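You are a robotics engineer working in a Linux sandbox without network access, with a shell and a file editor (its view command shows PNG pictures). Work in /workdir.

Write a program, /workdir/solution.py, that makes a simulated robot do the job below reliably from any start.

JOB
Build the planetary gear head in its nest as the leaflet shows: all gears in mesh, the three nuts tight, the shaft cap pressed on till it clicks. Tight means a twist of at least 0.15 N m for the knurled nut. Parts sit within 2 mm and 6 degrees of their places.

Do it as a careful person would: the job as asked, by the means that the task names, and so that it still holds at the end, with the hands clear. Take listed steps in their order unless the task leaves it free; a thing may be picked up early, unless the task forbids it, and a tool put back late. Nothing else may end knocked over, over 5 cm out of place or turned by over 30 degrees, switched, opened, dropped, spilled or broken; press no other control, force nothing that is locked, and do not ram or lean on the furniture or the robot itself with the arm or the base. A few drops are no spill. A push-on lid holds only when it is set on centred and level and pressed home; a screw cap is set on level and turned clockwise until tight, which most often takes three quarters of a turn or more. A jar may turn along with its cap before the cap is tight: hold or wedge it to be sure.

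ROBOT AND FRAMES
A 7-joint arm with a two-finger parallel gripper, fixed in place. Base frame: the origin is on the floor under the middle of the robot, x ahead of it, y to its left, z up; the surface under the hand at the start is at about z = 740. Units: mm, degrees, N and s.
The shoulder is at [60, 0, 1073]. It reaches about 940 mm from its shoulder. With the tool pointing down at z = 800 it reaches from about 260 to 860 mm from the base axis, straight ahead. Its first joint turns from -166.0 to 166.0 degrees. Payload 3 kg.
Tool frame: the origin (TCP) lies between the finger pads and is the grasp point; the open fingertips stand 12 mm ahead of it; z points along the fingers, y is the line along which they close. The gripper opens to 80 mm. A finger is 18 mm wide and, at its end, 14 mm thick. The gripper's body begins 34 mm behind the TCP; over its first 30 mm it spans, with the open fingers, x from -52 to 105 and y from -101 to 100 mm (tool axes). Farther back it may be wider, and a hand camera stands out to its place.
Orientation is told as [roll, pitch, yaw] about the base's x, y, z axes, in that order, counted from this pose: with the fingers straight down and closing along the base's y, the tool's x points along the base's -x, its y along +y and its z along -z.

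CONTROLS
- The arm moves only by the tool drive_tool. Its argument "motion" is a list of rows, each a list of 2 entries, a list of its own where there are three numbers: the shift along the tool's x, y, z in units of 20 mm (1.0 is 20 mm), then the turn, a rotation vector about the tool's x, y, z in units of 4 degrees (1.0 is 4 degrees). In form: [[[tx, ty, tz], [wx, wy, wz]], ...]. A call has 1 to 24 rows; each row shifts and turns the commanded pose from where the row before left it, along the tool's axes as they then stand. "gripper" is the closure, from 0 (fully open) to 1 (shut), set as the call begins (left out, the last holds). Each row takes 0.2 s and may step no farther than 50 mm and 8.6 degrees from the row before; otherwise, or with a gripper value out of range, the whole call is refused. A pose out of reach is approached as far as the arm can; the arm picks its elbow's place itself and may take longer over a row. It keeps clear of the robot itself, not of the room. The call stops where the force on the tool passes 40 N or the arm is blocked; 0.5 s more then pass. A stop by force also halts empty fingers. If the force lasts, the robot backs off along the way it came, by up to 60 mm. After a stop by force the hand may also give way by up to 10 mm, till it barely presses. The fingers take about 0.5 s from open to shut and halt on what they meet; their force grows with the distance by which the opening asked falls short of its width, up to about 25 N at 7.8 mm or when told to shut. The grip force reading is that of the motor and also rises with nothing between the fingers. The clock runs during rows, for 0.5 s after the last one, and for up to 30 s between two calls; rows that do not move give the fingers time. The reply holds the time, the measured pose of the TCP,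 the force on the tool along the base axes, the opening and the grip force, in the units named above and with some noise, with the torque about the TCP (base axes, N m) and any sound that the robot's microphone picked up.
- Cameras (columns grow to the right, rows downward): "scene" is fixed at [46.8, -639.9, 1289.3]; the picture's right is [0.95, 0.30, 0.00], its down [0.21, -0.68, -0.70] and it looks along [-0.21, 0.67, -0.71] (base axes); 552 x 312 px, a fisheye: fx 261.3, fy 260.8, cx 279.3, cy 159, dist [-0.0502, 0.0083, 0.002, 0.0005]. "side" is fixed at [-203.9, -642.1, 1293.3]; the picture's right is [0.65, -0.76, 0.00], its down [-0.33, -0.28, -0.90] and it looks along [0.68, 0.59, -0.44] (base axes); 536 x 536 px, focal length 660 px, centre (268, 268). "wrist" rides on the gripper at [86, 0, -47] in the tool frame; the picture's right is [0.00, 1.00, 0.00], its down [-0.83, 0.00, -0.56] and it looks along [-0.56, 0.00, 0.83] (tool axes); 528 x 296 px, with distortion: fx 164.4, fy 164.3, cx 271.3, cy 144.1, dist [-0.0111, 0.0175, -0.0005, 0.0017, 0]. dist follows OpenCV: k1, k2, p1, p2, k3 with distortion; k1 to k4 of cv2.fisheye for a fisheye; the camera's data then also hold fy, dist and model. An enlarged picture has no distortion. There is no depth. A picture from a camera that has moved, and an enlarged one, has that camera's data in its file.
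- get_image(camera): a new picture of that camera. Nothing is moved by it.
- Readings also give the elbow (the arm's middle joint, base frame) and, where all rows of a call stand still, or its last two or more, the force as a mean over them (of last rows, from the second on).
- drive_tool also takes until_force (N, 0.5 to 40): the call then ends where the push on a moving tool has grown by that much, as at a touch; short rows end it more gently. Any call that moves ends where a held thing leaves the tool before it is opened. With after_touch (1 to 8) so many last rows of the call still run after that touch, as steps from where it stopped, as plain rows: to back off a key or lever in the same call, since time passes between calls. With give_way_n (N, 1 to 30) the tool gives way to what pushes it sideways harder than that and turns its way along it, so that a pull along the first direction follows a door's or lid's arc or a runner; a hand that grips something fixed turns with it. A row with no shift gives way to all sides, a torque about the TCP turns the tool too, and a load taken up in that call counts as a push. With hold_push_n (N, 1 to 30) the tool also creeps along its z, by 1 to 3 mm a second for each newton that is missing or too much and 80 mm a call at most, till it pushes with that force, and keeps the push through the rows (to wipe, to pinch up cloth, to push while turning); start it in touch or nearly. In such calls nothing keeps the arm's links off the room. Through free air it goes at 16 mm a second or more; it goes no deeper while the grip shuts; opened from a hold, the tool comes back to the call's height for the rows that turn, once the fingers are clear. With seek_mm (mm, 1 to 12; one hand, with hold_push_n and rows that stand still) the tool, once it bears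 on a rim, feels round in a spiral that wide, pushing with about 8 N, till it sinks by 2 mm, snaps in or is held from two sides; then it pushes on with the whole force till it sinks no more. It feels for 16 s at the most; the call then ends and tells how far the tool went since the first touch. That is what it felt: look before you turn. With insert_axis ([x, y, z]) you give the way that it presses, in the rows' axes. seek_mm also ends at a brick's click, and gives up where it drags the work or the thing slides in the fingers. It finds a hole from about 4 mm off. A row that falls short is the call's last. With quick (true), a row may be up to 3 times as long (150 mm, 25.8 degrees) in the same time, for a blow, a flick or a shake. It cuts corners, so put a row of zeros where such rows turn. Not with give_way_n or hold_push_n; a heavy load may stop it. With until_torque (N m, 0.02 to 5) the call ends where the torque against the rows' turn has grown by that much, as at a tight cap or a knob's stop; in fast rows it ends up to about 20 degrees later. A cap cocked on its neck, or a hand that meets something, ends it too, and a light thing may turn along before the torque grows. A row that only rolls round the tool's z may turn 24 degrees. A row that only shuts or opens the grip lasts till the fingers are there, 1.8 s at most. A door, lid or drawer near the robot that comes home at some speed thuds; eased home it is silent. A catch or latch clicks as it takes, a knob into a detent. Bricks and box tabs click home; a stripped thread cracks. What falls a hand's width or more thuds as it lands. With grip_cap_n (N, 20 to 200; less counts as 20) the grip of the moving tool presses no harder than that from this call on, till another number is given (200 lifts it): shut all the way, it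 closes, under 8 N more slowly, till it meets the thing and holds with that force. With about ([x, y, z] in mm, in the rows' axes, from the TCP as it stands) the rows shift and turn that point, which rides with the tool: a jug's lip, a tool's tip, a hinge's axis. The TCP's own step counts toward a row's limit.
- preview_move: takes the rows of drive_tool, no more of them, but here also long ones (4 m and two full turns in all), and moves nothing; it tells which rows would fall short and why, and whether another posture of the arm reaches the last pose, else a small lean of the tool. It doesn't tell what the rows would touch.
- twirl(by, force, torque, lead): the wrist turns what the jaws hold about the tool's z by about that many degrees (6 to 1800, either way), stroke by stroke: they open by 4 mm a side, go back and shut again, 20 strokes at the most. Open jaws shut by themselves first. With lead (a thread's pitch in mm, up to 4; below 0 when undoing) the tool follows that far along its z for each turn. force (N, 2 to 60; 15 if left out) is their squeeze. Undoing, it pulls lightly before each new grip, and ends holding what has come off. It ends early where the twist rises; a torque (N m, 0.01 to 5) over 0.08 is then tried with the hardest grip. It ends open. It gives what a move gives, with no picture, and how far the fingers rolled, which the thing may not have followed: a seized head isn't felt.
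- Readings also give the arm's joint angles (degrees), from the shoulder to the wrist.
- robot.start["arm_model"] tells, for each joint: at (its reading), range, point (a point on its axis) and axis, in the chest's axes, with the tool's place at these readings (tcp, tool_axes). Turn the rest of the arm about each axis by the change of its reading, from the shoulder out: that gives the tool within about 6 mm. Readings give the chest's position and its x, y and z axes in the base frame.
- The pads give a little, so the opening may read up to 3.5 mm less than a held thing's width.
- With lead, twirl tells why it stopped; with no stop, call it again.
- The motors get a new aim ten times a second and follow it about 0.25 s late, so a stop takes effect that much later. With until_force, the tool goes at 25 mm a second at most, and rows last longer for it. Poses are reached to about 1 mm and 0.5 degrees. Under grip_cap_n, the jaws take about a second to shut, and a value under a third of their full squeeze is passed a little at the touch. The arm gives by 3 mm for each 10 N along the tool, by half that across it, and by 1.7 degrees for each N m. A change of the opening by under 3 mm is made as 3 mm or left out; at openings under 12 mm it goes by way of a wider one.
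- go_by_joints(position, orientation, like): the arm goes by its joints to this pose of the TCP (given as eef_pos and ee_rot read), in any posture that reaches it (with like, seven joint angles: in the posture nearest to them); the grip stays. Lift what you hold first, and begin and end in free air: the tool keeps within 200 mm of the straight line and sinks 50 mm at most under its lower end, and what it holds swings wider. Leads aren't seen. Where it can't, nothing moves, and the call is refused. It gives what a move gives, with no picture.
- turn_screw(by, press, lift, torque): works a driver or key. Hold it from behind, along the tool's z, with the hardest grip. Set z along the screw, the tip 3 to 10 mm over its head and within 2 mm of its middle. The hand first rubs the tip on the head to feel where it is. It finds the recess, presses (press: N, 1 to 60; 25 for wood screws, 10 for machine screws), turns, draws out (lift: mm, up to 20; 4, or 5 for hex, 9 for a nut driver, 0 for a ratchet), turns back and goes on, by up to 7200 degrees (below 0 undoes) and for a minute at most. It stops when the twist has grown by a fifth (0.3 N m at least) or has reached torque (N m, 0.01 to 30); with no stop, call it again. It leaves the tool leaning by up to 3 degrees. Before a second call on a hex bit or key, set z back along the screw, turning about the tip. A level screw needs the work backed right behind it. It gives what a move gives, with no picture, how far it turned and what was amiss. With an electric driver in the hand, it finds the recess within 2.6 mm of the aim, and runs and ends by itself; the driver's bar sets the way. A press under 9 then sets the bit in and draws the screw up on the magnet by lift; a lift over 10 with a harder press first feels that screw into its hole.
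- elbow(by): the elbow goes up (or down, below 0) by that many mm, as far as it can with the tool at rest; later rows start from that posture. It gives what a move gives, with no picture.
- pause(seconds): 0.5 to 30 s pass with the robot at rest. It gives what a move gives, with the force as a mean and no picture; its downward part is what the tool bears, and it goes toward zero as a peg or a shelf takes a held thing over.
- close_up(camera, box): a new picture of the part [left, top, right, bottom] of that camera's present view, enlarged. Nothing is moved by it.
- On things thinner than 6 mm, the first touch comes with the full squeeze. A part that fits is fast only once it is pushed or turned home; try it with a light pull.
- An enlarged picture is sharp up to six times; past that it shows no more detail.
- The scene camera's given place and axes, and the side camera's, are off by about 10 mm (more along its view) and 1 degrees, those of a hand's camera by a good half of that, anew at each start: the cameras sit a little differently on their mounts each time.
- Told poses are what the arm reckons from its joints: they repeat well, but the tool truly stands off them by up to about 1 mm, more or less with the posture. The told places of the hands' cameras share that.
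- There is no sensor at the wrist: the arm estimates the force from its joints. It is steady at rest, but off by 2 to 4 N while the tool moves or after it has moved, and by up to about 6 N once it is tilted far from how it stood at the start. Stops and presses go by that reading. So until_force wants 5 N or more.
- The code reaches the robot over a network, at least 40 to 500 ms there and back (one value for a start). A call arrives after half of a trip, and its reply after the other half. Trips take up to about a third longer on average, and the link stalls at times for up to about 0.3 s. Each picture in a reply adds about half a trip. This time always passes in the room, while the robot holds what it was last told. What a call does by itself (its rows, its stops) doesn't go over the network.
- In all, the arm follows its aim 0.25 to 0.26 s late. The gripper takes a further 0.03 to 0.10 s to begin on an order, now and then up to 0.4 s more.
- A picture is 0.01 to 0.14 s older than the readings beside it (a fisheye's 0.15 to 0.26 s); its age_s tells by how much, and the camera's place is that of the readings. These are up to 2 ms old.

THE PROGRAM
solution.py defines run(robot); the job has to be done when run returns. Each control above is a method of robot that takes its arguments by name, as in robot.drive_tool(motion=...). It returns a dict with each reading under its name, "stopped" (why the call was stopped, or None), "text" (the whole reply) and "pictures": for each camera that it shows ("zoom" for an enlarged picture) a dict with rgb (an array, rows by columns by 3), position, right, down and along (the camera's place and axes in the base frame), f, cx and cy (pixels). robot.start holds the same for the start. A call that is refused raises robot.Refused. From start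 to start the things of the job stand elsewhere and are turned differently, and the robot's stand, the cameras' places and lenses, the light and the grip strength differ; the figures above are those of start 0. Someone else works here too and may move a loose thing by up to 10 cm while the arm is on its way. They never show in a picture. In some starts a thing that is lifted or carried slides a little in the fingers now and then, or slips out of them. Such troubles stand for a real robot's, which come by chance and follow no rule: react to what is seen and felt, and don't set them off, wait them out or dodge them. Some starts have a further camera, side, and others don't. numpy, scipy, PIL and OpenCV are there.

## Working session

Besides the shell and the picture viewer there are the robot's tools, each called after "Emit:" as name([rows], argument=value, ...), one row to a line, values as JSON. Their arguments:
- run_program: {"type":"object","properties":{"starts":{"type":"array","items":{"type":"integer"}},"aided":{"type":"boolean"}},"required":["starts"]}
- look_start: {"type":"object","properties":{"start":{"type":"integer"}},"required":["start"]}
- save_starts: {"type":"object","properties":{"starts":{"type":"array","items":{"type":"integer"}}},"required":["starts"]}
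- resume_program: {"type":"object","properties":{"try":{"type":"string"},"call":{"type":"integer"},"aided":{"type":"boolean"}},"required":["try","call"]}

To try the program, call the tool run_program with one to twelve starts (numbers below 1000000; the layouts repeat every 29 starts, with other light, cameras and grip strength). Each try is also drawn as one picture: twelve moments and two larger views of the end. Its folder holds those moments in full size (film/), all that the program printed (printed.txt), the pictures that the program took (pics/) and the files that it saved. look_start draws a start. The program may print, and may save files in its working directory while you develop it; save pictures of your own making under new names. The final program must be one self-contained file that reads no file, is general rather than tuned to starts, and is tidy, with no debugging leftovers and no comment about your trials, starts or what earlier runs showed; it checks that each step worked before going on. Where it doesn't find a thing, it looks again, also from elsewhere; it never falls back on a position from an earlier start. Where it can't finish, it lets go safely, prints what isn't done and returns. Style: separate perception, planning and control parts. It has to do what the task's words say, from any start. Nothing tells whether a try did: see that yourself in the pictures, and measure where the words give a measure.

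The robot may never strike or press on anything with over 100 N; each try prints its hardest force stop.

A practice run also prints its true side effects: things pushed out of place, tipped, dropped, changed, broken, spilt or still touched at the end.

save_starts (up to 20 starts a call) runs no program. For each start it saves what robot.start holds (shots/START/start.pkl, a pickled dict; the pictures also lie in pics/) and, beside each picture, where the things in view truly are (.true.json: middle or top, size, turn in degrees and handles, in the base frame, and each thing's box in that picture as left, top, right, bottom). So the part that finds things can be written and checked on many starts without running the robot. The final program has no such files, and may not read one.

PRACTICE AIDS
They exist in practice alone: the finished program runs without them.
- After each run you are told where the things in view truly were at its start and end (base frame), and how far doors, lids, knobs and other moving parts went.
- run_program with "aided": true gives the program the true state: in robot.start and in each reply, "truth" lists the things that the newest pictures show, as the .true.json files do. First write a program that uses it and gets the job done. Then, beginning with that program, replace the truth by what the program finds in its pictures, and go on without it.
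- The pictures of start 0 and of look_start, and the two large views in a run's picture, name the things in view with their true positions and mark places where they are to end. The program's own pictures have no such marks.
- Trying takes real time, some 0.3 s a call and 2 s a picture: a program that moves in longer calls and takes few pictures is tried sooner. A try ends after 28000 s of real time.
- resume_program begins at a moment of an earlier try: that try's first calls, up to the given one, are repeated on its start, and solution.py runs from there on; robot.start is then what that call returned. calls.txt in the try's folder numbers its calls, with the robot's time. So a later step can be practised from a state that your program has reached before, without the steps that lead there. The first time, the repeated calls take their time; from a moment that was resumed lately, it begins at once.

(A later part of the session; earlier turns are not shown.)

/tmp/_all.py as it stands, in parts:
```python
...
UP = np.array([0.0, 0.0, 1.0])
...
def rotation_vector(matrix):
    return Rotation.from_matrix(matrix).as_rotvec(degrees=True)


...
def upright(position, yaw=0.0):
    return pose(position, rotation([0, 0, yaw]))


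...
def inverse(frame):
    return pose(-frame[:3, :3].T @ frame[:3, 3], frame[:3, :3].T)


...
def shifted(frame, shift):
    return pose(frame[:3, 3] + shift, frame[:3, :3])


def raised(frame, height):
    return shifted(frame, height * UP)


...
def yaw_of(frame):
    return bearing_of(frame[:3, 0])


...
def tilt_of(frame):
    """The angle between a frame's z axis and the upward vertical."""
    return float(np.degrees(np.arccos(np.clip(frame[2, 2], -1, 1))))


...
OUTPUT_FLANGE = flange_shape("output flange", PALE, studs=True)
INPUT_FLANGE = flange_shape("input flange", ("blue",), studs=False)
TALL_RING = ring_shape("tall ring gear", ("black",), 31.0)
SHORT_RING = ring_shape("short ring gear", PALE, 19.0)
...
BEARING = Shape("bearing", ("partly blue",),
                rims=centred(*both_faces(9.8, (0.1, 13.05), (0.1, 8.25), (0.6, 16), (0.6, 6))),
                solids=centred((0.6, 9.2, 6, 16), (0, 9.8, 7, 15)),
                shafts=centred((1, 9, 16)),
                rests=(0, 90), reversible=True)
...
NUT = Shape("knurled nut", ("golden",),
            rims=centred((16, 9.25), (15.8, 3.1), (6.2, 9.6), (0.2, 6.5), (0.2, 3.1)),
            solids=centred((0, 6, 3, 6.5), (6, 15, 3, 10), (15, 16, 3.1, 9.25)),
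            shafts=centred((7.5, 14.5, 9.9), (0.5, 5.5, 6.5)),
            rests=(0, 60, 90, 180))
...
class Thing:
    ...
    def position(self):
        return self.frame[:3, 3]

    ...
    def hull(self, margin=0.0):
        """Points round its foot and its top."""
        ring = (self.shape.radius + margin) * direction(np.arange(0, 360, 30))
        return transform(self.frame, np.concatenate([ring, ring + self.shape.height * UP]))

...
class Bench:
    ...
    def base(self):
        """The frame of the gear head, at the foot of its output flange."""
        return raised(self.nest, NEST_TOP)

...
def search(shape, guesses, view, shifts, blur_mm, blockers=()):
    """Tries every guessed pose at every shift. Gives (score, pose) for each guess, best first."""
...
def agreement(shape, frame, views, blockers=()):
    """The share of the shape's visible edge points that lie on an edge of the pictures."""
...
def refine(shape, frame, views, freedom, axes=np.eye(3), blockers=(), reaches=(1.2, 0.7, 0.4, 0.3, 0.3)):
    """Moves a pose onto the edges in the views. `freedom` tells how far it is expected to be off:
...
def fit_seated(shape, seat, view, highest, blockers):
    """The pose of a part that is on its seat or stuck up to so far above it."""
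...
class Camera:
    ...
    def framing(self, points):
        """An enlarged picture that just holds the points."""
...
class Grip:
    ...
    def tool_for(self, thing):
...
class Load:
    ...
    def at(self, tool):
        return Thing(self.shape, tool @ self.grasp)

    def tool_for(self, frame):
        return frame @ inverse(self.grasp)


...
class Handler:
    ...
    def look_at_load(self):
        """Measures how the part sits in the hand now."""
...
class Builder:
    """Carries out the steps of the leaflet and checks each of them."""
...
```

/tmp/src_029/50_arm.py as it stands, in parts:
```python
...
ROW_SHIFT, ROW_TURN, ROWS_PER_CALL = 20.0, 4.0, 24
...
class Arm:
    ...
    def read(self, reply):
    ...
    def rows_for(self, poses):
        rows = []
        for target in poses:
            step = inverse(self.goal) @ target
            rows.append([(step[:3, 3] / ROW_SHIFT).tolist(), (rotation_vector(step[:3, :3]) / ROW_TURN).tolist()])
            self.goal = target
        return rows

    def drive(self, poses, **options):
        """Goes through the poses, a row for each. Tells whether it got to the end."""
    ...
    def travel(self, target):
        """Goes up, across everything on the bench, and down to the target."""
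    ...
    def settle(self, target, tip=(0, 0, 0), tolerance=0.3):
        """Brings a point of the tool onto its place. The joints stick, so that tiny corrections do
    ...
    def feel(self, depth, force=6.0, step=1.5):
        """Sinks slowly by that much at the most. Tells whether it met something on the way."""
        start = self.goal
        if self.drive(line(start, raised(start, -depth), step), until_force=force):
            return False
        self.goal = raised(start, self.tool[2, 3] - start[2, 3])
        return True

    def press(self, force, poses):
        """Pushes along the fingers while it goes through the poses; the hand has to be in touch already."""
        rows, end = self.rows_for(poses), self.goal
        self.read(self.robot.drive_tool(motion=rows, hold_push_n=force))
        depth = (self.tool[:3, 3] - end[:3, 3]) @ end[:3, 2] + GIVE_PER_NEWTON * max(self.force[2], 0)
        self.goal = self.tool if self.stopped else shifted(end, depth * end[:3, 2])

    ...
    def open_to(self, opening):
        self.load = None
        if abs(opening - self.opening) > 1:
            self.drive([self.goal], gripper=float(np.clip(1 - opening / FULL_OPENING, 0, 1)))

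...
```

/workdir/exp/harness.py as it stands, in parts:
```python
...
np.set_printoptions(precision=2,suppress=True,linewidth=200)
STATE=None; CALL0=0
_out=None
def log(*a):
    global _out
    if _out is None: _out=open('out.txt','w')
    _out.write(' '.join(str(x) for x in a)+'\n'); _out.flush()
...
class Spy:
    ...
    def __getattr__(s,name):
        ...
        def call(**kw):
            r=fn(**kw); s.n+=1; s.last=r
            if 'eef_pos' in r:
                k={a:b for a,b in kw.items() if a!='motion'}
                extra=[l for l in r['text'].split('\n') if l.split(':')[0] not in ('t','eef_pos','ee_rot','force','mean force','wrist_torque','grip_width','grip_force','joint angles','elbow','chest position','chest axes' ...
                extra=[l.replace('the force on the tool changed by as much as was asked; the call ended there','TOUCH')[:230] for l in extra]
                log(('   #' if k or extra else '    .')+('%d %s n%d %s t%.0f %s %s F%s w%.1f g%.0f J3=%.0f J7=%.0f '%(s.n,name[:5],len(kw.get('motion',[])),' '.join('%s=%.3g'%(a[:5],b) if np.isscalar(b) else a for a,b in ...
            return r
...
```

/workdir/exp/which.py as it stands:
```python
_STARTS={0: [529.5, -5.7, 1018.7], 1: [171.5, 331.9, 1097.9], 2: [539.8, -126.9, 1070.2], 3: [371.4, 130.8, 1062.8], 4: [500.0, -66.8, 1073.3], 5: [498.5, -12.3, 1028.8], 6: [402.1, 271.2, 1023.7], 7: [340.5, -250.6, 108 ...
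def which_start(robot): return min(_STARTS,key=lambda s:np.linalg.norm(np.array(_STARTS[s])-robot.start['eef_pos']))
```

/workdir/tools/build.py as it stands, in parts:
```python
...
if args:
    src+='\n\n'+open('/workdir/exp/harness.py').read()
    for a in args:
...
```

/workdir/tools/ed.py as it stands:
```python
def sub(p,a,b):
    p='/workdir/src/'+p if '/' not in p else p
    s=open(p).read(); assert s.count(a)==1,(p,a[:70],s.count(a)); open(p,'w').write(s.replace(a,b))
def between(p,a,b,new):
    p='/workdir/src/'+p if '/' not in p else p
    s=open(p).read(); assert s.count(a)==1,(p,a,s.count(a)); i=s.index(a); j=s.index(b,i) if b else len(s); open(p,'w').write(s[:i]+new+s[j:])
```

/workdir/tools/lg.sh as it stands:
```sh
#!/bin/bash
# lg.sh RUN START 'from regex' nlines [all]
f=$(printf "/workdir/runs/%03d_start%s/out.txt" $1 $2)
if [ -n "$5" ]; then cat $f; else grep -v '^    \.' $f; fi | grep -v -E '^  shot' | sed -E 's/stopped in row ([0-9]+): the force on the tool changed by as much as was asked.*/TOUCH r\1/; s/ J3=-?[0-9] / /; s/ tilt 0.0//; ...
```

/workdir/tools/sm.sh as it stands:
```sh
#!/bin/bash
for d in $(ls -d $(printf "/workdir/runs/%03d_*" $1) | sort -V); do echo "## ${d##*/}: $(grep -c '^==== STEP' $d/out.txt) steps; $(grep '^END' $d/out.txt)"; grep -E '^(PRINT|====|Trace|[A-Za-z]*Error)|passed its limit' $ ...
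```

```bash
cd /workdir; python3 - <<'E'
exec(open('tools/ed.py').read())
sub('/workdir/exp/harness.py',"""r['joint angles'][6])).replace(',','')+' | '.join(extra))""","""r['joint angles'][6])).replace(',','')+('Tz=%.2f '%r['wrist_torque'][2] if TORQUE else '')+' | '.join(extra))""")
sub('/workdir/exp/harness.py',"STATE=None; CALL0=0","STATE=None; CALL0=0; TORQUE=False")
sub('50_arm.py','''            rows.append([(step[:3, 3] / ROW_SHIFT).tolist(), (rotation_vector(step[:3, :3]) / ROW_TURN).tolist()])
''','''            rows.append(np.round([step[:3, 3] / ROW_SHIFT, rotation_vector(step[:3, :3]) / ROW_TURN], 7).tolist())
''')
E
cat > exp/n1.py <<'E'
TORQUE=True
_run2=run
def run(robot):
    _ctx['start']=which_start(robot); log('START',_ctx['start']); _run2(robot)
GEARS=(17,21)
_inst2=Builder.install
def _install2(s,step):
    if _ctx['start'] in GEARS:
        if step.shape is NUT: return
    elif step.shape not in (OUTPUT_FLANGE,TALL_RING,SHORT_RING,INPUT_FLANGE,NUT): return
    _ctx['step']=step
    return _inst2(s,step)
Builder.install=_install2
def _roll(arm,angle,step=23.9,still=0,**o):
    n=int(np.ceil(abs(angle)/step)); g=arm.goal
    poses=([g] if 'gripper' in o else [])+[g@upright([0,0,0],angle*k/n) for k in range(1,n+1)]
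    poses+=poses[-1:]*still
    rows=arm.rows_for(poses); end=arm.goal
    arm.read(arm.robot.drive_tool(motion=rows,**o))
    if arm.stopped: end=end@upright([0,0,0],yaw_of(inverse(end)@arm.tool))
    if 'hold_push_n' in o: end=shifted(end,((arm.tool[:3,3]-end[:3,3])@end[:3,2]+0.3*max(arm.force[2],0))*end[:3,2])
    arm.goal=end
    return bool(arm.stopped)
def _height(s,seat):
    v=s.camera.framing(Thing(NUT,raised(seat,3)).hull(8))
    f=search(NUT,[seat],v,np.arange(-2,9,0.2)[:,None]*UP,0.3)[0][1]
    f=refine(NUT,f,[v],[0.3,0.3,1,1.5,1.5,0]); e=inverse(seat)@f
    log('  NUT',e[:3,3],'tilt %.1f score %.2f'%(tilt_of(e),agreement(NUT,f,[v])),'tips %.1f'%(s.arm.tool[2,3]-12-s.bench.base[2,3]),'off',(s.arm.tool[:2,3]-seat[:2,3])); return e[2,3]
def _screw(s,seat):
    arm=s.arm; arm.load=None; variant=(_ctx['step'].place+_ctx['start'])%3; log('  VARIANT',variant)
    push=(5,5,9)[variant]; OPEN=1-28/80
    if variant!=2: _roll(arm,-185-arm.joints[6],hold_push_n=push)
    for k in range(12):
        o=dict(hold_push_n=push) if variant!=1 or k<2 else {}
        if k: o['gripper']=1.0
        stop=_roll(arm,100-arm.joints[6],until_torque=0.12,**o)
        arm.drive([arm.goal],gripper=OPEN)
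        h=_height(s,seat)
        z=seat[2,3]+12+max(10.8,h+8)
        arm.drive([raised(arm.goal,z-arm.tool[2,3])])
        if stop and h<1.2: break
        _roll(arm,-190-arm.joints[6])
    for k in range(2):
        if arm.joints[6]>20: _roll(arm,-100)
        _roll(arm,(40,60)[k],step=(4,8)[k],still=3,gripper=1.0,until_torque=0.5)
        arm.read(arm.robot.pause(seconds=0.5))
        arm.drive([arm.goal],gripper=OPEN); _height(s,seat)
Builder.screw_on=_screw
_ins=Builder.insert
def _insert(s,step,seat):
    if step.shape is not BEARING or step.height<50: return _ins(s,step,seat)
    arm,load=s.arm,s.arm.load
    arm.travel(raised(load.tool_for(seat),step.entry+10)); s.handler.look_at_load(); target=load.tool_for(seat)
    arm.settle(raised(target,step.entry+2.5),load.grasp[:3,3])
    arm.feel(20,7.0)
    if _ctx['start']==21:
        for f in (8,11,14,17,17):
            arm.press(f,[arm.goal]*12)
            if load.at(arm.tool).position[2]-seat[2,3]<7: break
        s.handler.look_at_load()
    else:
        arm.open_to(40); arm.read(arm.robot.pause(seconds=1))
        fit_seated(BEARING,seat,s.camera.framing(Thing(BEARING,raised(seat,8)).hull(16)),24,[])
Builder.insert=_insert
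E
python3 tools/build.py exp/trace.py exp/which.py exp/n1.py "Builder.ATTEMPTS=3" "Scout.SURVEY_HEIGHTS=(320.0,)"
```

```text
built 2456 lines
```

Emit:
run_program(starts=[17,21,0,1,3,5,6,9])

```text
start 17: the program ran to its end; ended at 1760 s after 999 calls; force stops 0; side effects: none; picture: runs/031_start17/film.png
truly, at the start (base frame, mm): output flange middle [429.0, 174.0, 776.0], turned -172.0 degrees; gear head bearing middle [388.0, 362.0, 745.0], turned -15.0 degrees; gear head bearing middle [512.0, 571.0, 745.0], turned 24.0 degrees; output carrier middle [638.0, 92.0, 772.0], turned 42.0 degrees; stage carrier middle [350.0, -3.0, 755.0], turned 112.0 degrees; tall ring gear middle [499.0, 407.0, 755.0], turned 143.0 degrees; short ring gear middle [622.0, -42.0, 749.0], turned 88.0 degrees; steel planet gear middle [619.0, 199.0, 746.0], turned -139.0 degrees; steel planet gear middle [633.0, 407.0, 746.0], turned -5.0 degrees; steel planet gear middle [816.0, 443.0, 746.0], turned 146.0 degrees; nylon planet gear middle [367.0, -181.0, 746.0], turned -22.0 degrees; nylon planet gear middle [362.0, -243.0, 746.0], turned 37.0 degrees; nylon planet gear middle [494.0, -181.0, 746.0], turned 165.0 degrees; input pinion middle [539.0, 129.0, 763.0], turned -60.0 degrees; input flange middle [604.0, -196.0, 749.0], turned -77.0 degrees; knurled nut middle [402.0, -104.0, 748.0], turned -24.0 degrees
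truly, at the end (base frame, mm): output flange middle [456.0, 56.0, 810.0], turned 120.0 degrees; gear head bearing middle [460.0, 50.0, 790.0], turned -46.0 degrees; gear head bearing middle [461.0, 51.0, 855.0], turned -16.0 degrees; output carrier middle [460.0, 50.0, 781.0], turned 61.0 degrees; stage carrier middle [460.0, 50.0, 816.0], turned 68.0 degrees; tall ring gear middle [456.0, 56.0, 797.0], turned 120.0 degrees; short ring gear middle [456.0, 56.0, 822.0], turned 120.0 degrees; steel planet gear middle [480.0, 51.0, 807.0], turned 68.0 degrees; steel planet gear middle [450.0, 67.0, 807.0], turned -2.0 degrees; steel planet gear middle [451.0, 32.0, 807.0], turned 92.0 degrees; nylon planet gear middle [448.0, 66.0, 825.0], turned 38.0 degrees; nylon planet gear middle [453.0, 32.0, 825.0], turned 80.0 degrees; nylon planet gear middle [480.0, 53.0, 825.0], turned 177.0 degrees; input pinion middle [461.0, 51.0, 842.0], turned 153.0 degrees; input flange middle [467.0, 50.0, 841.0], turned 0.0 degrees; knurled nut middle [402.0, -104.0, 748.0], turned -24.0 degrees

start 21: the program ran to its end; ended at 2052 s after 1103 calls; force stops 0; side effects: none; picture: runs/031_start21/film.png
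truly, at the start (base frame, mm): output flange middle [427.0, -66.0, 776.0], turned -139.0 degrees; gear head bearing middle [512.0, 96.0, 745.0], turned -168.0 degrees; gear head bearing middle [542.0, 222.0, 745.0], turned 163.0 degrees; output carrier middle [777.0, 406.0, 772.0], turned -65.0 degrees; stage carrier middle [643.0, 75.0, 755.0], turned -104.0 degrees; tall ring gear middle [662.0, 243.0, 755.0], turned 153.0 degrees; short ring gear middle [493.0, -356.0, 749.0], turned -136.0 degrees; steel planet gear middle [413.0, 227.0, 746.0], turned -46.0 degrees; steel planet gear middle [456.0, 73.0, 746.0], turned 171.0 degrees; steel planet gear middle [671.0, 410.0, 746.0], turned 162.0 degrees; nylon planet gear middle [857.0, -194.0, 746.0], turned 19.0 degrees; nylon planet gear middle [483.0, -188.0, 746.0], turned 52.0 degrees; nylon planet gear middle [808.0, -417.0, 746.0], turned -87.0 degrees; input pinion middle [657.0, -456.0, 763.0], turned -144.0 degrees; input flange middle [643.0, -316.0, 749.0], turned 149.0 degrees; knurled nut middle [615.0, -211.0, 748.0], turned 105.0 degrees
truly, at the end (base frame, mm): output flange middle [557.0, -6.0, 810.0], turned -120.0 degrees; gear head bearing middle [561.0, 0.0, 790.0], turned 177.0 degrees; gear head bearing middle [561.0, 0.0, 854.0], turned 132.0 degrees; output carrier middle [561.0, 0.0, 781.0], turned -59.0 degrees; stage carrier middle [561.0, 0.0, 816.0], turned 65.0 degrees; tall ring gear middle [557.0, 6.0, 797.0], turned 120.0 degrees; short ring gear middle [557.0, -6.0, 822.0], turned -120.0 degrees; steel planet gear middle [550.0, 18.0, 807.0], turned -48.0 degrees; steel planet gear middle [581.0, 0.0, 807.0], turned -171.0 degrees; steel planet gear middle [551.0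, -18.0, 807.0], turned 116.0 degrees; nylon planet gear middle [550.0, 17.0, 825.0], turned 21.0 degrees; nylon planet gear middle [581.0, 2.0, 825.0], turned 60.0 degrees; nylon planet gear middle [553.0, -19.0, 825.0], turned -88.0 degrees; input pinion middle [561.0, -1.0, 843.0], turned -116.0 degrees; input flange middle [557.0, 6.0, 841.0], turned 120.0 degrees; knurled nut middle [615.0, -211.0, 748.0], turned 105.0 degrees

start 0: the program ran to its end; ended at 909 s after 495 calls; force stops 4, the hardest at 42 N; side effects: none; picture: runs/031_start0/film.png
truly, at the start (base frame, mm): output flange middle [599.0, 150.0, 776.0], turned -176.0 degrees; gear head bearing middle [608.0, 494.0, 745.0], turned -171.0 degrees; gear head bearing middle [346.0, 146.0, 745.0], turned -129.0 degrees; output carrier middle [467.0, -22.0, 772.0], turned -102.0 degrees; stage carrier middle [379.0, -74.0, 755.0], turned 158.0 degrees; tall ring gear middle [485.0, 233.0, 755.0], turned 85.0 degrees; short ring gear middle [583.0, -66.0, 749.0], turned 8.0 degrees; steel planet gear middle [382.0, 332.0, 746.0], turned 1.0 degrees; steel planet gear middle [553.0, 569.0, 746.0], turned 71.0 degrees; steel planet gear middle [659.0, 409.0, 746.0], turned -26.0 degrees; nylon planet gear middle [490.0, -404.0, 746.0], turned 29.0 degrees; nylon planet gear middle [600.0, 57.0, 746.0], turned -104.0 degrees; nylon planet gear middle [301.0, -256.0, 746.0], turned -103.0 degrees; input pinion middle [450.0, -201.0, 763.0], turned 115.0 degrees; input flange middle [592.0, -289.0, 749.0], turned -148.0 degrees; knurled nut middle [285.0, -182.0, 748.0], turned 165.0 degrees
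truly, at the end (base frame, mm): output flange middle [456.0, 94.0, 810.0], turned -120.0 degrees; gear head bearing middle [608.0, 494.0, 745.0], turned -171.0 degrees; gear head bearing middle [346.0, 146.0, 745.0], turned -129.0 degrees; output carrier middle [467.0, -22.0, 772.0], turned -102.0 degrees; stage carrier middle [379.0, -74.0, 755.0], turned 158.0 degrees; tall ring gear middle [456.0, 106.0, 797.0], turned 120.0 degrees; short ring gear middle [467.0, 100.0, 822.0], turned 0.0 degrees; steel planet gear middle [382.0, 332.0, 746.0], turned 1.0 degrees; steel planet gear middle [553.0, 569.0, 746.0], turned 71.0 degrees; steel planet gear middle [659.0, 409.0, 746.0], turned -26.0 degrees; nylon planet gear middle [490.0, -404.0, 746.0], turned 29.0 degrees; nylon planet gear middle [600.0, 57.0, 746.0], turned -104.0 degrees; nylon planet gear middle [301.0, -256.0, 746.0], turned -103.0 degrees; input pinion middle [450.0, -201.0, 763.0], turned 115.0 degrees; input flange middle [456.0, 94.0, 841.0], turned -120.0 degrees; knurled nut middle [450.0, 277.0, 748.0], turned -171.0 degrees

start 1: the program ran to its end; ended at 962 s after 573 calls; force stops 2, the hardest at 45 N; side effects: gear nut2 on the floor; picture: runs/031_start1/film.png
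truly, at the start (base frame, mm): output flange middle [177.0, 408.0, 776.0], turned -10.0 degrees; gear head bearing middle [232.0, 520.0, 745.0], turned -178.0 degrees; gear head bearing middle [339.0, 611.0, 745.0], turned -34.0 degrees; output carrier middle [269.0, 649.0, 772.0], turned -110.0 degrees; stage carrier middle [473.0, 64.0, 755.0], turned 150.0 degrees; tall ring gear middle [239.0, 827.0, 755.0], turned -47.0 degrees; short ring gear middle [433.0, 322.0, 749.0], turned 141.0 degrees; steel planet gear middle [25.0, 755.0, 746.0], turned -148.0 degrees; steel planet gear middle [107.0, 812.0, 746.0], turned -80.0 degrees; steel planet gear middle [-18.0, 510.0, 746.0], turned -120.0 degrees; nylon planet gear middle [528.0, 417.0, 746.0], turned 10.0 degrees; nylon planet gear middle [541.0, 108.0, 746.0], turned -163.0 degrees; nylon planet gear middle [651.0, 117.0, 746.0], turned 89.0 degrees; input pinion middle [414.0, 536.0, 763.0], turned 24.0 degrees; input flange middle [476.0, 491.0, 749.0], turned 46.0 degrees; knurled nut middle [662.0, 239.0, 748.0], turned 130.0 degrees
truly, at the end (base frame, mm): output flange middle [321.0, 389.0, 814.0], turned -80.0 degrees; gear head bearing middle [232.0, 520.0, 745.0], turned -178.0 degrees; gear head bearing middle [339.0, 611.0, 745.0], turned -34.0 degrees; output carrier middle [269.0, 649.0, 772.0], turned -110.0 degrees; stage carrier middle [473.0, 64.0, 755.0], turned 150.0 degrees; tall ring gear middle [321.0, 388.0, 801.0], turned -80.0 degrees; short ring gear middle [325.0, 401.0, 825.0], turned 40.0 degrees; steel planet gear middle [25.0, 755.0, 746.0], turned -148.0 degrees; steel planet gear middle [107.0, 812.0, 746.0], turned -80.0 degrees; steel planet gear middle [-18.0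, 510.0, 746.0], turned -120.0 degrees; nylon planet gear middle [528.0, 417.0, 746.0], turned 10.0 degrees; nylon planet gear middle [541.0, 108.0, 746.0], turned -163.0 degrees; nylon planet gear middle [651.0, 117.0, 746.0], turned 89.0 degrees; input pinion middle [414.0, 536.0, 763.0], turned 24.0 degrees; input flange middle [325.0, 403.0, 843.0], turned 40.0 degrees; knurled nut middle [662.0, 239.0, 748.0], turned 130.0 degrees

start 3: the program ran to its end; ended at 898 s after 450 calls; force stops 0; side effects: none; picture: runs/031_start3/film.png
truly, at the start (base frame, mm): output flange middle [438.0, 513.0, 776.0], turned 171.0 degrees; gear head bearing middle [321.0, 443.0, 745.0], turned 105.0 degrees; gear head bearing middle [90.0, 809.0, 745.0], turned 44.0 degrees; output carrier middle [160.0, 482.0, 772.0], turned 102.0 degrees; stage carrier middle [235.0, 405.0, 755.0], turned -76.0 degrees; tall ring gear middle [171.0, 640.0, 755.0], turned -4.0 degrees; short ring gear middle [557.0, 292.0, 749.0], turned -155.0 degrees; steel planet gear middle [89.0, 708.0, 746.0], turned -110.0 degrees; steel planet gear middle [392.0, 766.0, 746.0], turned 80.0 degrees; steel planet gear middle [258.0, 563.0, 746.0], turned -100.0 degrees; nylon planet gear middle [249.0, 301.0, 746.0], turned 32.0 degrees; nylon planet gear middle [550.0, -69.0, 746.0], turned -106.0 degrees; nylon planet gear middle [652.0, 156.0, 746.0], turned 69.0 degrees; input pinion middle [455.0, 257.0, 763.0], turned 61.0 degrees; input flange middle [749.0, 197.0, 749.0], turned 31.0 degrees; knurled nut middle [587.0, 201.0, 748.0], turned -43.0 degrees
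truly, at the end (base frame, mm): output flange middle [350.0, 357.0, 815.0], turned 161.0 degrees; gear head bearing middle [321.0, 443.0, 745.0], turned 105.0 degrees; gear head bearing middle [90.0, 809.0, 745.0], turned 44.0 degrees; output carrier middle [160.0, 482.0, 772.0], turned 102.0 degrees; stage carrier middle [235.0, 405.0, 755.0], turned -76.0 degrees; tall ring gear middle [357.0, 347.0, 803.0], turned -79.0 degrees; short ring gear middle [351.0, 358.0, 828.0], turned 161.0 degrees; steel planet gear middle [89.0, 708.0, 746.0], turned -110.0 degrees; steel planet gear middle [392.0, 766.0, 746.0], turned 80.0 degrees; steel planet gear middle [258.0, 563.0, 746.0], turned -100.0 degrees; nylon planet gear middle [249.0, 301.0, 746.0], turned 32.0 degrees; nylon planet gear middle [550.0, -69.0, 746.0], turned -106.0 degrees; nylon planet gear middle [652.0, 156.0, 746.0], turned 69.0 degrees; input pinion middle [455.0, 257.0, 763.0], turned 61.0 degrees; input flange middle [364.0, 362.0, 845.0], turned 41.0 degrees; knurled nut middle [393.0, 387.0, 850.0], turned 92.0 degrees

start 5: the program ran to its end; ended at 1380 s after 597 calls; force stops 3, the hardest at 43 N; side effects: none; picture: runs/031_start5/film.png
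truly, at the start (base frame, mm): output flange middle [509.0, -58.0, 776.0], turned -4.0 degrees; gear head bearing middle [637.0, -15.0, 745.0], turned -9.0 degrees; gear head bearing middle [635.0, -312.0, 745.0], turned 127.0 degrees; output carrier middle [403.0, -115.0, 772.0], turned 59.0 degrees; stage carrier middle [416.0, -641.0, 755.0], turned 114.0 degrees; tall ring gear middle [781.0, -18.0, 755.0], turned 42.0 degrees; short ring gear middle [536.0, -238.0, 749.0], turned 168.0 degrees; steel planet gear middle [451.0, -164.0, 746.0], turned 55.0 degrees; steel planet gear middle [885.0, -283.0, 746.0], turned -12.0 degrees; steel planet gear middle [828.0, -112.0, 746.0], turned 88.0 degrees; nylon planet gear middle [413.0, -454.0, 746.0], turned -107.0 degrees; nylon planet gear middle [310.0, -329.0, 746.0], turned 142.0 degrees; nylon planet gear middle [233.0, -309.0, 746.0], turned 158.0 degrees; input pinion middle [91.0, -475.0, 763.0], turned -115.0 degrees; input flange middle [316.0, -716.0, 749.0], turned 73.0 degrees; knurled nut middle [371.0, -347.0, 748.0], turned 27.0 degrees
truly, at the end (base frame, mm): output flange middle [436.0, -294.0, 810.0], turned -45.0 degrees; gear head bearing middle [637.0, -15.0, 745.0], turned -9.0 degrees; gear head bearing middle [635.0, -312.0, 745.0], turned 127.0 degrees; output carrier middle [403.0, -115.0, 772.0], turned 59.0 degrees; stage carrier middle [416.0, -641.0, 755.0], turned 114.0 degrees; tall ring gear middle [436.0, -294.0, 797.0], turned -45.0 degrees; short ring gear middle [425.0, -291.0, 822.0], turned -165.0 degrees; steel planet gear middle [451.0, -164.0, 746.0], turned 55.0 degrees; steel planet gear middle [885.0, -283.0, 746.0], turned -12.0 degrees; steel planet gear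 middle [828.0, -112.0, 746.0], turned 88.0 degrees; nylon planet gear middle [413.0, -454.0, 746.0], turned -107.0 degrees; nylon planet gear middle [310.0, -329.0, 746.0], turned 142.0 degrees; nylon planet gear middle [233.0, -309.0, 746.0], turned 158.0 degrees; input pinion middle [91.0, -475.0, 763.0], turned -115.0 degrees; input flange middle [433.0, -282.0, 841.0], turned 75.0 degrees; knurled nut middle [550.0, -156.0, 748.0], turned 10.0 degrees

start 6: the program ran to its end; ended at 904 s after 499 calls; force stops 1, the hardest at 53 N; side effects: none; picture: runs/031_start6/film.png
truly, at the start (base frame, mm): output flange middle [225.0, 403.0, 776.0], turned 176.0 degrees; gear head bearing middle [38.0, 762.0, 745.0], turned 60.0 degrees; gear head bearing middle [103.0, 725.0, 745.0], turned 121.0 degrees; output carrier middle [235.0, 768.0, 772.0], turned 168.0 degrees; stage carrier middle [379.0, 214.0, 755.0], turned 1.0 degrees; tall ring gear middle [279.0, 620.0, 755.0], turned 114.0 degrees; short ring gear middle [537.0, 337.0, 749.0], turned 123.0 degrees; steel planet gear middle [69.0, 490.0, 746.0], turned 79.0 degrees; steel planet gear middle [393.0, 553.0, 746.0], turned 158.0 degrees; steel planet gear middle [112.0, 623.0, 746.0], turned 105.0 degrees; nylon planet gear middle [499.0, 433.0, 746.0], turned -138.0 degrees; nylon planet gear middle [607.0, 189.0, 746.0], turned 72.0 degrees; nylon planet gear middle [541.0, 168.0, 746.0], turned -108.0 degrees; input pinion middle [739.0, -1.0, 763.0], turned -159.0 degrees; input flange middle [548.0, 21.0, 749.0], turned 11.0 degrees; knurled nut middle [427.0, 284.0, 748.0], turned -144.0 degrees
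truly, at the end (base frame, mm): output flange middle [354.0, 357.0, 814.0], turned 170.0 degrees; gear head bearing middle [38.0, 762.0, 745.0], turned 60.0 degrees; gear head bearing middle [103.0, 725.0, 745.0], turned 121.0 degrees; output carrier middle [235.0, 768.0, 772.0], turned 168.0 degrees; stage carrier middle [379.0, 214.0, 755.0], turned 1.0 degrees; tall ring gear middle [364.0, 361.0, 800.0], turned 50.0 degrees; short ring gear middle [355.0, 357.0, 826.0], turned 170.0 degrees; steel planet gear middle [69.0, 490.0, 746.0], turned 79.0 degrees; steel planet gear middle [393.0, 553.0, 746.0], turned 158.0 degrees; steel planet gear middle [112.0, 623.0, 746.0], turned 105.0 degrees; nylon planet gear middle [499.0, 433.0, 746.0], turned -138.0 degrees; nylon planet gear middle [607.0, 189.0, 746.0], turned 72.0 degrees; nylon planet gear middle [541.0, 168.0, 746.0], turned -108.0 degrees; input pinion middle [739.0, -1.0, 763.0], turned -159.0 degrees; input flange middle [368.0, 361.0, 843.0], turned 50.0 degrees; knurled nut middle [392.0, 390.0, 850.0], turned -7.0 degrees

start 9: the program ran to its end; ended at 1016 s after 519 calls; force stops 3, the hardest at 44 N; side effects: none; picture: runs/031_start9/film.png
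truly, at the start (base frame, mm): output flange middle [150.0, 468.0, 776.0], turned 74.0 degrees; gear head bearing middle [410.0, 557.0, 745.0], turned 134.0 degrees; gear head bearing middle [323.0, 555.0, 745.0], turned -8.0 degrees; output carrier middle [252.0, 552.0, 772.0], turned 131.0 degrees; stage carrier middle [372.0, 324.0, 755.0], turned 115.0 degrees; tall ring gear middle [295.0, 693.0, 755.0], turned 141.0 degrees; short ring gear middle [512.0, 443.0, 749.0], turned 57.0 degrees; steel planet gear middle [332.0, 794.0, 746.0], turned -104.0 degrees; steel planet gear middle [430.0, 670.0, 746.0], turned 75.0 degrees; steel planet gear middle [510.0, 592.0, 746.0], turned 125.0 degrees; nylon planet gear middle [574.0, 263.0, 746.0], turned 10.0 degrees; nylon planet gear middle [413.0, 190.0, 746.0], turned 108.0 degrees; nylon planet gear middle [549.0, 152.0, 746.0], turned 23.0 degrees; input pinion middle [365.0, 228.0, 763.0], turned -90.0 degrees; input flange middle [767.0, 330.0, 749.0], turned 123.0 degrees; knurled nut middle [534.0, 549.0, 748.0], turned -17.0 degrees
truly, at the end (base frame, mm): output flange middle [357.0, 431.0, 813.0], turned 60.0 degrees; gear head bearing middle [410.0, 557.0, 745.0], turned 134.0 degrees; gear head bearing middle [323.0, 555.0, 745.0], turned -8.0 degrees; output carrier middle [252.0, 552.0, 772.0], turned 131.0 degrees; stage carrier middle [372.0, 324.0, 755.0], turned 115.0 degrees; tall ring gear middle [345.0, 425.0, 802.0], turned -180.0 degrees; short ring gear middle [358.0, 431.0, 826.0], turned 60.0 degrees; steel planet gear middle [332.0, 794.0, 746.0], turned -104.0 degrees; steel planet gear middle [430.0, 670.0, 746.0], turned 75.0 degrees; steel planet gear middle [510.0,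 592.0, 746.0], turned 125.0 degrees; nylon planet gear middle [574.0, 263.0, 746.0], turned 10.0 degrees; nylon planet gear middle [413.0, 190.0, 746.0], turned 108.0 degrees; nylon planet gear middle [549.0, 152.0, 746.0], turned 23.0 degrees; input pinion middle [365.0, 228.0, 763.0], turned -90.0 degrees; input flange middle [350.0, 425.0, 845.0], turned -180.0 degrees; knurled nut middle [379.0, 464.0, 854.0], turned 28.0 degrees
```

```bash
cd /workdir; tools/sm.sh 31; tools/lg.sh 31 0 '> screw_on|VARIANT' 50 all
```

```text
## 031_start0: 5 steps; END real 1402 cpu 141
   [knurled nut/0 call] the knurled nut is not seen in its seat
   [knurled nut/0 call] the knurled nut slipped out of the fingers
   [knurled nut/0 call] #389 limit at 42
   [knurled nut/0 call] #397 limit at 42
   [knurled nut/0 call] #411 limit at 41
   [knurled nut/0 call] #416 limit at 40
   [knurled nut/0 call] the knurled nut does not slide into its place
   [knurled nut/0 call] Stopped: the knurled nut did not go in. Not built in: bearing, output carrier, steel planet gear, steel planet
## 031_start1: 5 steps; END real 1797 cpu 117
   [knurled nut/0 call] the knurled nut is not seen in its seat
   [knurled nut/0 call] #355 limit at 45
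   [knurled nut/0 call] #361 limit at 42
   [knurled nut/0 call] the knurled nut does not slide into its place
   [knurled nut/0 call] the knurled nut is not seen in its seat
   [knurled nut/0 call] Stopped: the knurled nut did not go in. Not built in: bearing, output carrier, steel planet gear, steel planet
## 031_start3: 5 steps; END real 1234 cpu 116
   [knurled nut/0 call] the knurled nut is not seen in its seat
      2    [knurled nut/0 call] the knurled nut slipped out of the fingers
   [knurled nut/0 call] Stopped: the knurled nut did not go in. Not built in: bearing, output carrier, steel planet gear, steel planet
## 031_start5: 5 steps; END real 2150 cpu 133
   [knurled nut/0 call] the knurled nut is not seen in its seat
   [knurled nut/0 call] #411 limit at 40
   [knurled nut/0 call] the knurled nut does not slide into its place
   [knurled nut/0 call] #506 limit at 42
   [knurled nut/0 call] #530 limit at 43
   [knurled nut/0 call] the knurled nut does not slide into its place
   [knurled nut/0 call] Stopped: the knurled nut did not go in. Not built in: bearing, output carrier, steel planet gear, steel planet
## 031_start6: 5 steps; END real 1330 cpu 119
   [knurled nut/0 call] the knurled nut is not seen in its seat
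   [knurled nut/0 call] #331 limit at 53
   [knurled nut/0 call] the knurled nut is not seen in its seat
   [knurled nut/0 call] the knurled nut is not where it was just now
   [knurled nut/0 call] Stopped: the knurled nut did not go in. Not built in: bearing, output carrier, steel planet gear, steel planet
## 031_start9: 5 steps; END real 1949 cpu 128
      2    [knurled nut/0 call] the knurled nut is not seen in its seat
   [knurled nut/0 call] #416 limit at 43
   [knurled nut/0 call] #433 limit at 44
   [knurled nut/0 call] #439 limit at 41
   [knurled nut/0 call] the knurled nut does not slide into its place
   [knurled nut/0 call] Stopped: the knurled nut did not go in. Not built in: bearing, output carrier, steel planet gear, steel planet
## 031_start17: 15 steps; END real 1950 cpu 205
   [input pinion/0 call] the input pinion is not where it was just now
   [bearing/0 call 496] the bearing is not seen in its seat
      2    [bearing/0 call 496] no bearing is to be seen
   [bearing/0 call 496] Stopped: the bearing did not go in. Not built in: knurled nut, knurled nut, knurled nut, bearing, shaft cap.
## 031_start21: 15 steps; END real 2494 cpu 266
   [output flange/0 call] the output flange is not seen in its seat
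   [short ring gear/0] the short ring gear slipped out of the fingers
   [bearing/0 call 626] the bearing is not seen in its seat
      2    [bearing/0 call 626] no bearing is to be seen
   [bearing/0 call 626] Stopped: the bearing did not go in. Not built in: knurled nut, knurled nut, knurled nut, bearing, shaft cap.
  VARIANT 0
   #200 drive n7 hold_=5 t353 [505.4 99.6 862.1] [-0.2 0.2 -159.3] F[4 -2 0] w18.9 g25 J3=35 J7=-180 Tz=0.05 
   #201 drive n12 until=0.12 hold_=5 t358 [505.1 99.3 861.6] [0.3 0.3 -79.3] F[0 -1 5] w18.9 g25 J7=92 Tz=-0.05 
   #202 drive n1 gripp=0.65 t360 [506.8 99.6 862.3] [0.6 0.3 -79.4] F[3 0 0] w26.9 g0 J7=92 Tz=-0.09 
  NUT [0.03 0.05 2.57] tilt 0.2 score 0.24 tips 75.3 off [1.17 0.66]
    .204 drive n1  t360 [506.9 99.5 862.6] [0.4 0.3 -79.6] F[6 2 0] w26.7 g0 J7=92 Tz=-0.09 
    .205 drive n12  t363 [504.7 99.0 861.4] [-0.2 0.0 -157.0] F[0 1 0] w27.7 g0 J3=31 J7=-184 Tz=0.11 
   #206 drive n13 until=0.12 hold_=5 gripp=1 t366 [504.8 100.5 860.2] [0.0 -0.4 96.5] F[-1 2 0] w0.0 g20 J3=19 J7=-80 Tz=0.06 stopped in row 7: the torque grew by the amount asked; the comma
   #207 drive n1 gripp=0.65 t367 [507.5 100.9 862.0] [-0.2 -0.5 96.4] F[5 3 1] w26.9 g0 J3=19 J7=-80 Tz=-0.06 
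  NUT [-0.13 -0.03 -0.03] tilt 0.2 score 0.13 tips 75.0 off [1.87 1.96]
    .209 drive n1  t368 [507.0 100.7 862.5] [-0.2 -0.5 96.3] F[6 1 -1] w27.1 g0 J3=19 J7=-80 Tz=-0.07 
   #210 drive n14 gripp=1 until=0.5 t372 [506.6 100.7 863.5] [0.1 -0.5 56.3] F[4 3 -1] w0.0 g19 J3=14 J7=-41 Tz=0.05 
   #211 pause n0 secon=0.5 t373 [506.6 100.6 863.5] [0.1 -0.5 56.3] F[4 3 -1] w0.0 g20 J3=14 J7=-41 Tz=0.06 
   #212 drive n1 gripp=0.65 t375 [506.7 101.5 863.3] [0.1 -0.5 56.3] F[1 -1 -3] w27.9 g0 J3=14 J7=-41 Tz=0.02 
  NUT [-0.35  0.11  4.81] tilt 0.6 score 0.50 tips 76.3 off [1.07 2.56]
   #214 drive n12 gripp=1 until=0.5 t378 [507.5 99.2 863.2] [0.3 -0.2 -3.6] F[6 -5 3] w18.9 g25 J7=17 Tz=0.25 
   #215 pause n0 secon=0.5 t379 [507.5 99.3 863.2] [0.3 -0.2 -3.6] F[6 -5 3] w18.9 g25 J7=17 Tz=0.24 
   #216 drive n1 gripp=0.65 t380 [507.9 99.2 862.8] [0.2 -0.2 -3.6] F[0 -2 1] w27.7 g0 J7=18 Tz=0.20 
  NUT [-0.14 -0.21  4.85] tilt 1.0 score 0.63 tips 75.8 off [2.27 0.26]
    .218 drive n5  t382 [505.1 100.6 882.0] [0.2 -0.2 -3.6] F[1 -1 -4] w27.7 g0 J7=17 Tz=-0.03 
    .219 drive n3  t383 [531.1 98.3 890.5] [0.2 -0.1 -3.6] F[1 -1 -2] w27.7 g0 J7=16 Tz=0.01 
    .220 drive n2  t384 [530.8 98.6 890.6] [0.2 -0.2 -3.6] F[1 -1 -2] w27.7 g0 J7=16 Tz=0.01 
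   #221 drive n1 gripp=0 t386 [530.8 98.6 890.6] [0.2 -0.2 -3.9] F[1 -1 -3] w79.8 g0 J7=17 Tz=0.03 
  seated knurled nut [-0.04 0.15 4.67] yaw 0.0 tilt 0.1 score 0.65
PRINT the knurled nut is not seen in its seat; trying again
> recover knurled nut the knurled nut is not seen in its seat
    .223 drive n3  t387 [530.7 98.5 900.9] [0.2 -0.2 -3.9] F[1 -1 -3] w79.8 g0 J7=16 Tz=-0.08 
    .224 drive n2  t388 [530.6 98.4 900.8] [0.2 -0.2 -3.9] F[1 -1 -3] w79.8 g0 J7=16 Tz=-0.08 
> survey fn [530.8  98.6 890.6] (320.00)
    .225 drive n11  t391 [565.0 113.4 987.1] [0.3 19.8 12.7] F[-1 -1 -2] w79.8 g0 J7=1 Tz=-0.07 
    .226 drive n2  t392 [565.0 113.4 987.2] [0.3 19.7 12.5] F[0 -1 -1] w79.8 g0 J7=1 Tz=-0.04 
  patches 1
  identify scan [569.04 277.67] -> holder [582.01 244.06 741.00] yaw -90.0
    .229 drive n18  t400 [515.1 -323.0 986.1] [0.0 20.2 -75.7] F[0 1 -1] w79.8 g0 J3=-17 J7=28 Tz=0.00 
    .230 drive n2  t400 [514.9 -323.1 985.6] [0.0 20.3 -75.9] F[0 2 0] w79.8 g0 J3=-17 J7=28 Tz=0.05 
    .231 drive n2  t401 [516.3 -323.7 987.7] [0.1 19.8 -75.8] F[-1 0 -2] w79.8 g0 J3=-17 J7=28 Tz=-0.08 
  patches 0
    .233 drive n24  t408 [610.7 243.9 987.0] [-0.3 18.7 -47.4] F[-1 -1 -3] w79.8 g0 J7=59 Tz=0.05 
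    .234 drive n9  t410 [474.3 460.6 985.9] [-0.1 19.6 -36.2] F[1 0 -2] w79.8 g0 J3=17 J7=72 Tz=0.06 
    .235 drive n2  t411 [474.0 460.9 985.9] [-0.1 19.7 -36.2] F[1 0 -2] w79.8 g0 J3=17 J7=72 Tz=0.02 
  patches 0
    .237 drive n11  t414 [700.7 407.4 986.1] [-0.1 19.9 -52.6] F[-2 0 -2] w79.8 g0 J3=10 J7=78 Tz=0.12 
    .238 drive n2  t415 [700.7 407.4 986.1] [0.0 19.8 -52.5] F[-2 0 -2] w79.8 g0 J7=78 Tz=0.12 
  patches 0
    .240 drive n17  t420 [424.9 100.9 986.7] [0.1 19.9 -22.7] F[1 0 -1] w79.8 g0 J7=26 Tz=0.04 
    .241 drive n2  t421 [424.8 100.9 986.5] [-0.1 20.0 -22.7] F[1 0 -1] w79.8 g0 J7=26 Tz=0.13 
  patches 1
  identify scan [594.7  82. ] -> None
    .244 drive n24  t429 [672.2 -242.3 987.1] [-5.3 14.4 131.8] F[-2 0 -1] w79.8 g0 J7=-153 Tz=0.11 
    .245 drive n3  t430 [683.0 -312.6 987.5] [0.4 20.0 153.7] F[1 0 0] w79.8 g0 J7=-180 Tz=-0.03 
```

```bash
cd /workdir; ls runs/031_start0/pics | grep png | awk -F_ '$1>=195 && $1<=225' | tr '\n' ' '; python3 - <<'E'
import cv2,glob,numpy as np
fs=sorted(f for f in glob.glob('/workdir/runs/031_start0/pics/*.png') if 196<=int(f.split('/')[-1].split('_')[0])<=222)
ims=[cv2.imread(f) for f in fs][:6]
while len(ims)%3: ims.append(ims[0]*0)
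cv2.imwrite('/workdir/view/a.png',np.vstack([np.hstack(ims[i:i+3]) for i in range(0,len(ims),3)]))
E
for s in 3 9; do tools/lg.sh 31 $s 'VARIANT' 22 all | cut -c1-150; done
```

```text
195_zoom.png 211_zoom.png 216_zoom.png 219_zoom.png 225_zoom.png   VARIANT 0
   #191 drive n7 hold_=5 t386 [391.7 392.0 863.9] [0.2 0.1 -118.2] F[0 0 5] w18.9 g30 J3=46 J7=-172 Tz=0.15 
   #192 drive n12 until=0.12 hold_=5 t390 [392.7 391.5 863.1] [0.0 -0.4 -30.3] F[2 -2 7] w18.6 g30 J7=82 Tz=0.04 
   #193 drive n1 gripp=0.65 t392 [392.6 391.4 863.0] [-0.1 -0.4 -30.1] F[1 0 2] w27.8 g0 J7=82 Tz=0.02 
  NUT [-0.23 -0.18  5.25] tilt 0.2 score 0.92 tips 76.6 off [-0.02 -0.75]
    .195 drive n1  t393 [391.7 391.6 864.3] [0.0 -0.4 -30.7] F[2 0 1] w27.8 g0 J7=82 Tz=0.00 
    .196 drive n12  t396 [392.2 391.5 864.1] [0.5 -0.3 -117.9] F[1 0 0] w27.8 g0 J3=46 J7=-172 Tz=0.07 
   #197 drive n13 until=0.12 hold_=5 gripp=1 t401 [392.4 392.2 863.3] [-0.1 0.3 89.5] F[0 0 1] w18.9 g30 J3=22 J7=-32 Tz=0.20 stopped in row 9: the to
   #198 drive n1 gripp=0.65 t402 [392.3 392.2 863.3] [-0.1 0.3 89.5] F[0 0 1] w27.8 g0 J3=22 J7=-32 Tz=0.17 
  NUT [ 0.02 -0.01  4.35] score 0.96 tips 76.9 off [-0.32  0.05]
    .200 drive n1  t403 [392.2 392.2 865.0] [-0.1 0.3 89.5] F[-1 -1 0] w27.8 g0 J3=22 J7=-32 Tz=0.12 
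    .201 drive n7  t406 [392.2 392.4 864.8] [0.2 -0.3 -112.1] F[1 1 1] w27.8 g0 J3=48 J7=-177 Tz=0.01 
   #202 drive n13 until=0.12 hold_=5 gripp=1 t408 [392.6 392.2 864.8] [0.2 -0.3 -132.4] F[2 -3 0] w18.9 g30 J3=45 J7=-159 Tz=0.13 stopped in row 3: th
   #203 drive n1 gripp=0.65 t409 [392.6 392.2 864.8] [0.3 -0.3 -132.5] F[1 -3 -1] w27.8 g0 J3=45 J7=-159 Tz=0.11 
  NUT [ 0.09 -0.46  4.68] tilt 0.2 score 0.95 tips 78.4 off [-0.02  0.05]
    .205 drive n1  t410 [392.6 392.2 864.9] [0.3 -0.3 -132.5] F[1 -3 -1] w27.8 g0 J3=45 J7=-159 Tz=0.11 
    .206 drive n2  t412 [392.0 392.5 864.8] [-0.1 -0.3 -101.2] F[2 0 -2] w27.8 g0 J3=51 J7=-187 Tz=0.19 
   #207 drive n14 until=0.12 hold_=5 gripp=1 t417 [392.2 392.6 863.9] [-0.2 -0.1 -28.4] F[1 0 2] w18.9 g29 J7=80 Tz=0.02 
   #208 drive n1 gripp=0.65 t418 [392.3 392.5 862.3] [-0.2 -0.1 -28.4] F[2 1 0] w27.8 g0 J7=80 Tz=0.00 
  NUT [0.49 0.32 4.03] tilt 0.4 score 0.81 tips 75.9 off [-0.32  0.35]
    .210 drive n1  t420 [392.2 392.3 864.5] [-0.2 -0.1 -28.4] F[2 2 -1] w27.8 g0 J7=80 Tz=0.00 
    .211 drive n12  t423 [392.8 392.5 864.7] [0.1 -0.4 -117.6] F[2 -1 0] w27.8 g0 J3=49 J7=-172 Tz=0.13 
  VARIANT 0
   #207 drive n7 hold_=5 t420 [392.1 463.2 862.1] [0.0 0.2 -118.2] F[0 4 4] w18.4 g41 J3=35 J7=-170 Tz=-0.21 
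   #208 drive n12 until=0.12 hold_=5 t425 [391.8 462.9 861.3] [0.0 -0.1 -28.4] F[0 0 3] w18.4 g41 J7=79 Tz=-0.01 
   #209 drive n1 gripp=0.65 t426 [392.6 464.7 862.6] [0.3 -0.1 -28.2] F[3 6 -2] w27.7 g0 J7=79 Tz=-0.16 
  NUT [-0.02  0.07  2.81] tilt 0.2 score 0.26 tips 76.3 off [0.21 2.58]
    .211 drive n1  t428 [393.0 464.9 862.3] [0.5 -0.1 -28.8] F[6 9 2] w27.5 g0 J7=80 Tz=-0.13 
    .212 drive n12  t431 [390.8 463.8 861.8] [-0.1 0.1 -118.3] F[-2 4 4] w28.2 g0 J3=40 J7=-168 Tz=-0.09 
   #213 drive n13 until=0.12 hold_=5 gripp=1 t433 [390.6 464.8 861.1] [-0.4 0.1 -161.5] F[-4 4 -1] w0.0 g31 J3=33 J7=-128 Tz=-0.07 stopped in row 4: t
   #214 drive n1 gripp=0.65 t434 [391.5 467.9 865.6] [-0.6 0.3 -161.7] F[-3 7 5] w27.4 g0 J3=33 J7=-128 Tz=-0.09 
  NUT [-0.    0.01  4.46] tilt 0.1 score 0.12 tips 79.3 off [-0.89  5.78]
    .216 drive n1  t435 [391.8 468.1 865.3] [-0.6 0.3 -161.7] F[-3 8 9] w27.4 g0 J3=33 J7=-128 Tz=-0.15 
    .217 drive n3  t437 [391.4 464.4 859.7] [-0.1 0.2 -100.0] F[-3 1 -1] w27.7 g0 J3=44 J7=-183 Tz=-0.13 
   #218 drive n13 until=0.12 hold_=5 gripp=1 t438 [390.4 465.9 861.6] [-0.2 0.2 -105.4] F[-3 3 0] w0.0 g32 J3=44 J7=-178 Tz=-0.10 stopped in row 3: th
   #219 drive n1 gripp=0.65 t440 [391.3 466.5 861.4] [-0.3 0.2 -105.9] F[-4 4 0] w27.7 g0 J3=44 J7=-178 Tz=-0.14 
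  NUT [ 0.03 -0.03  8.82] tilt 0.1 score 0.08 tips 75.1 off [-1.09  4.38]
    .221 drive n1  t441 [391.7 466.1 869.0] [-0.3 0.2 -106.0] F[-2 4 -1] w27.7 g0 J3=45 J7=-178 Tz=-0.25 
    .222 drive n1  t442 [390.5 465.7 868.8] [-0.4 0.2 -94.4] F[-2 2 -2] w27.7 g0 J3=47 J7=-189 Tz=-0.20 
   #223 drive n14 until=0.12 hold_=5 gripp=1 t443 [390.6 467.3 868.5] [-0.4 0.4 -99.2] F[-4 1 0] w0.0 g32 J3=46 J7=-184 Tz=-0.08 stopped in row 3: the
   #224 drive n1 gripp=0.65 t445 [391.0 467.0 868.4] [-0.5 0.4 -99.2] F[-1 3 0] w27.7 g0 J3=46 J7=-184 Tz=-0.19 
  NUT [0.   0.01 7.64] tilt 0.1 score 0.12 tips 82.1 off [-1.39  4.88]
    .226 drive n1  t446 [391.1 466.9 868.5] [-0.5 0.4 -99.2] F[-1 3 0] w27.7 g0 J3=46 J7=-184 Tz=-0.18 
    .227 drive n1  t447 [391.3 467.5 868.8] [-0.5 0.3 -93.5] F[-2 3 1] w27.7 g0 J3=47 J7=-190 Tz=-0.21 
```

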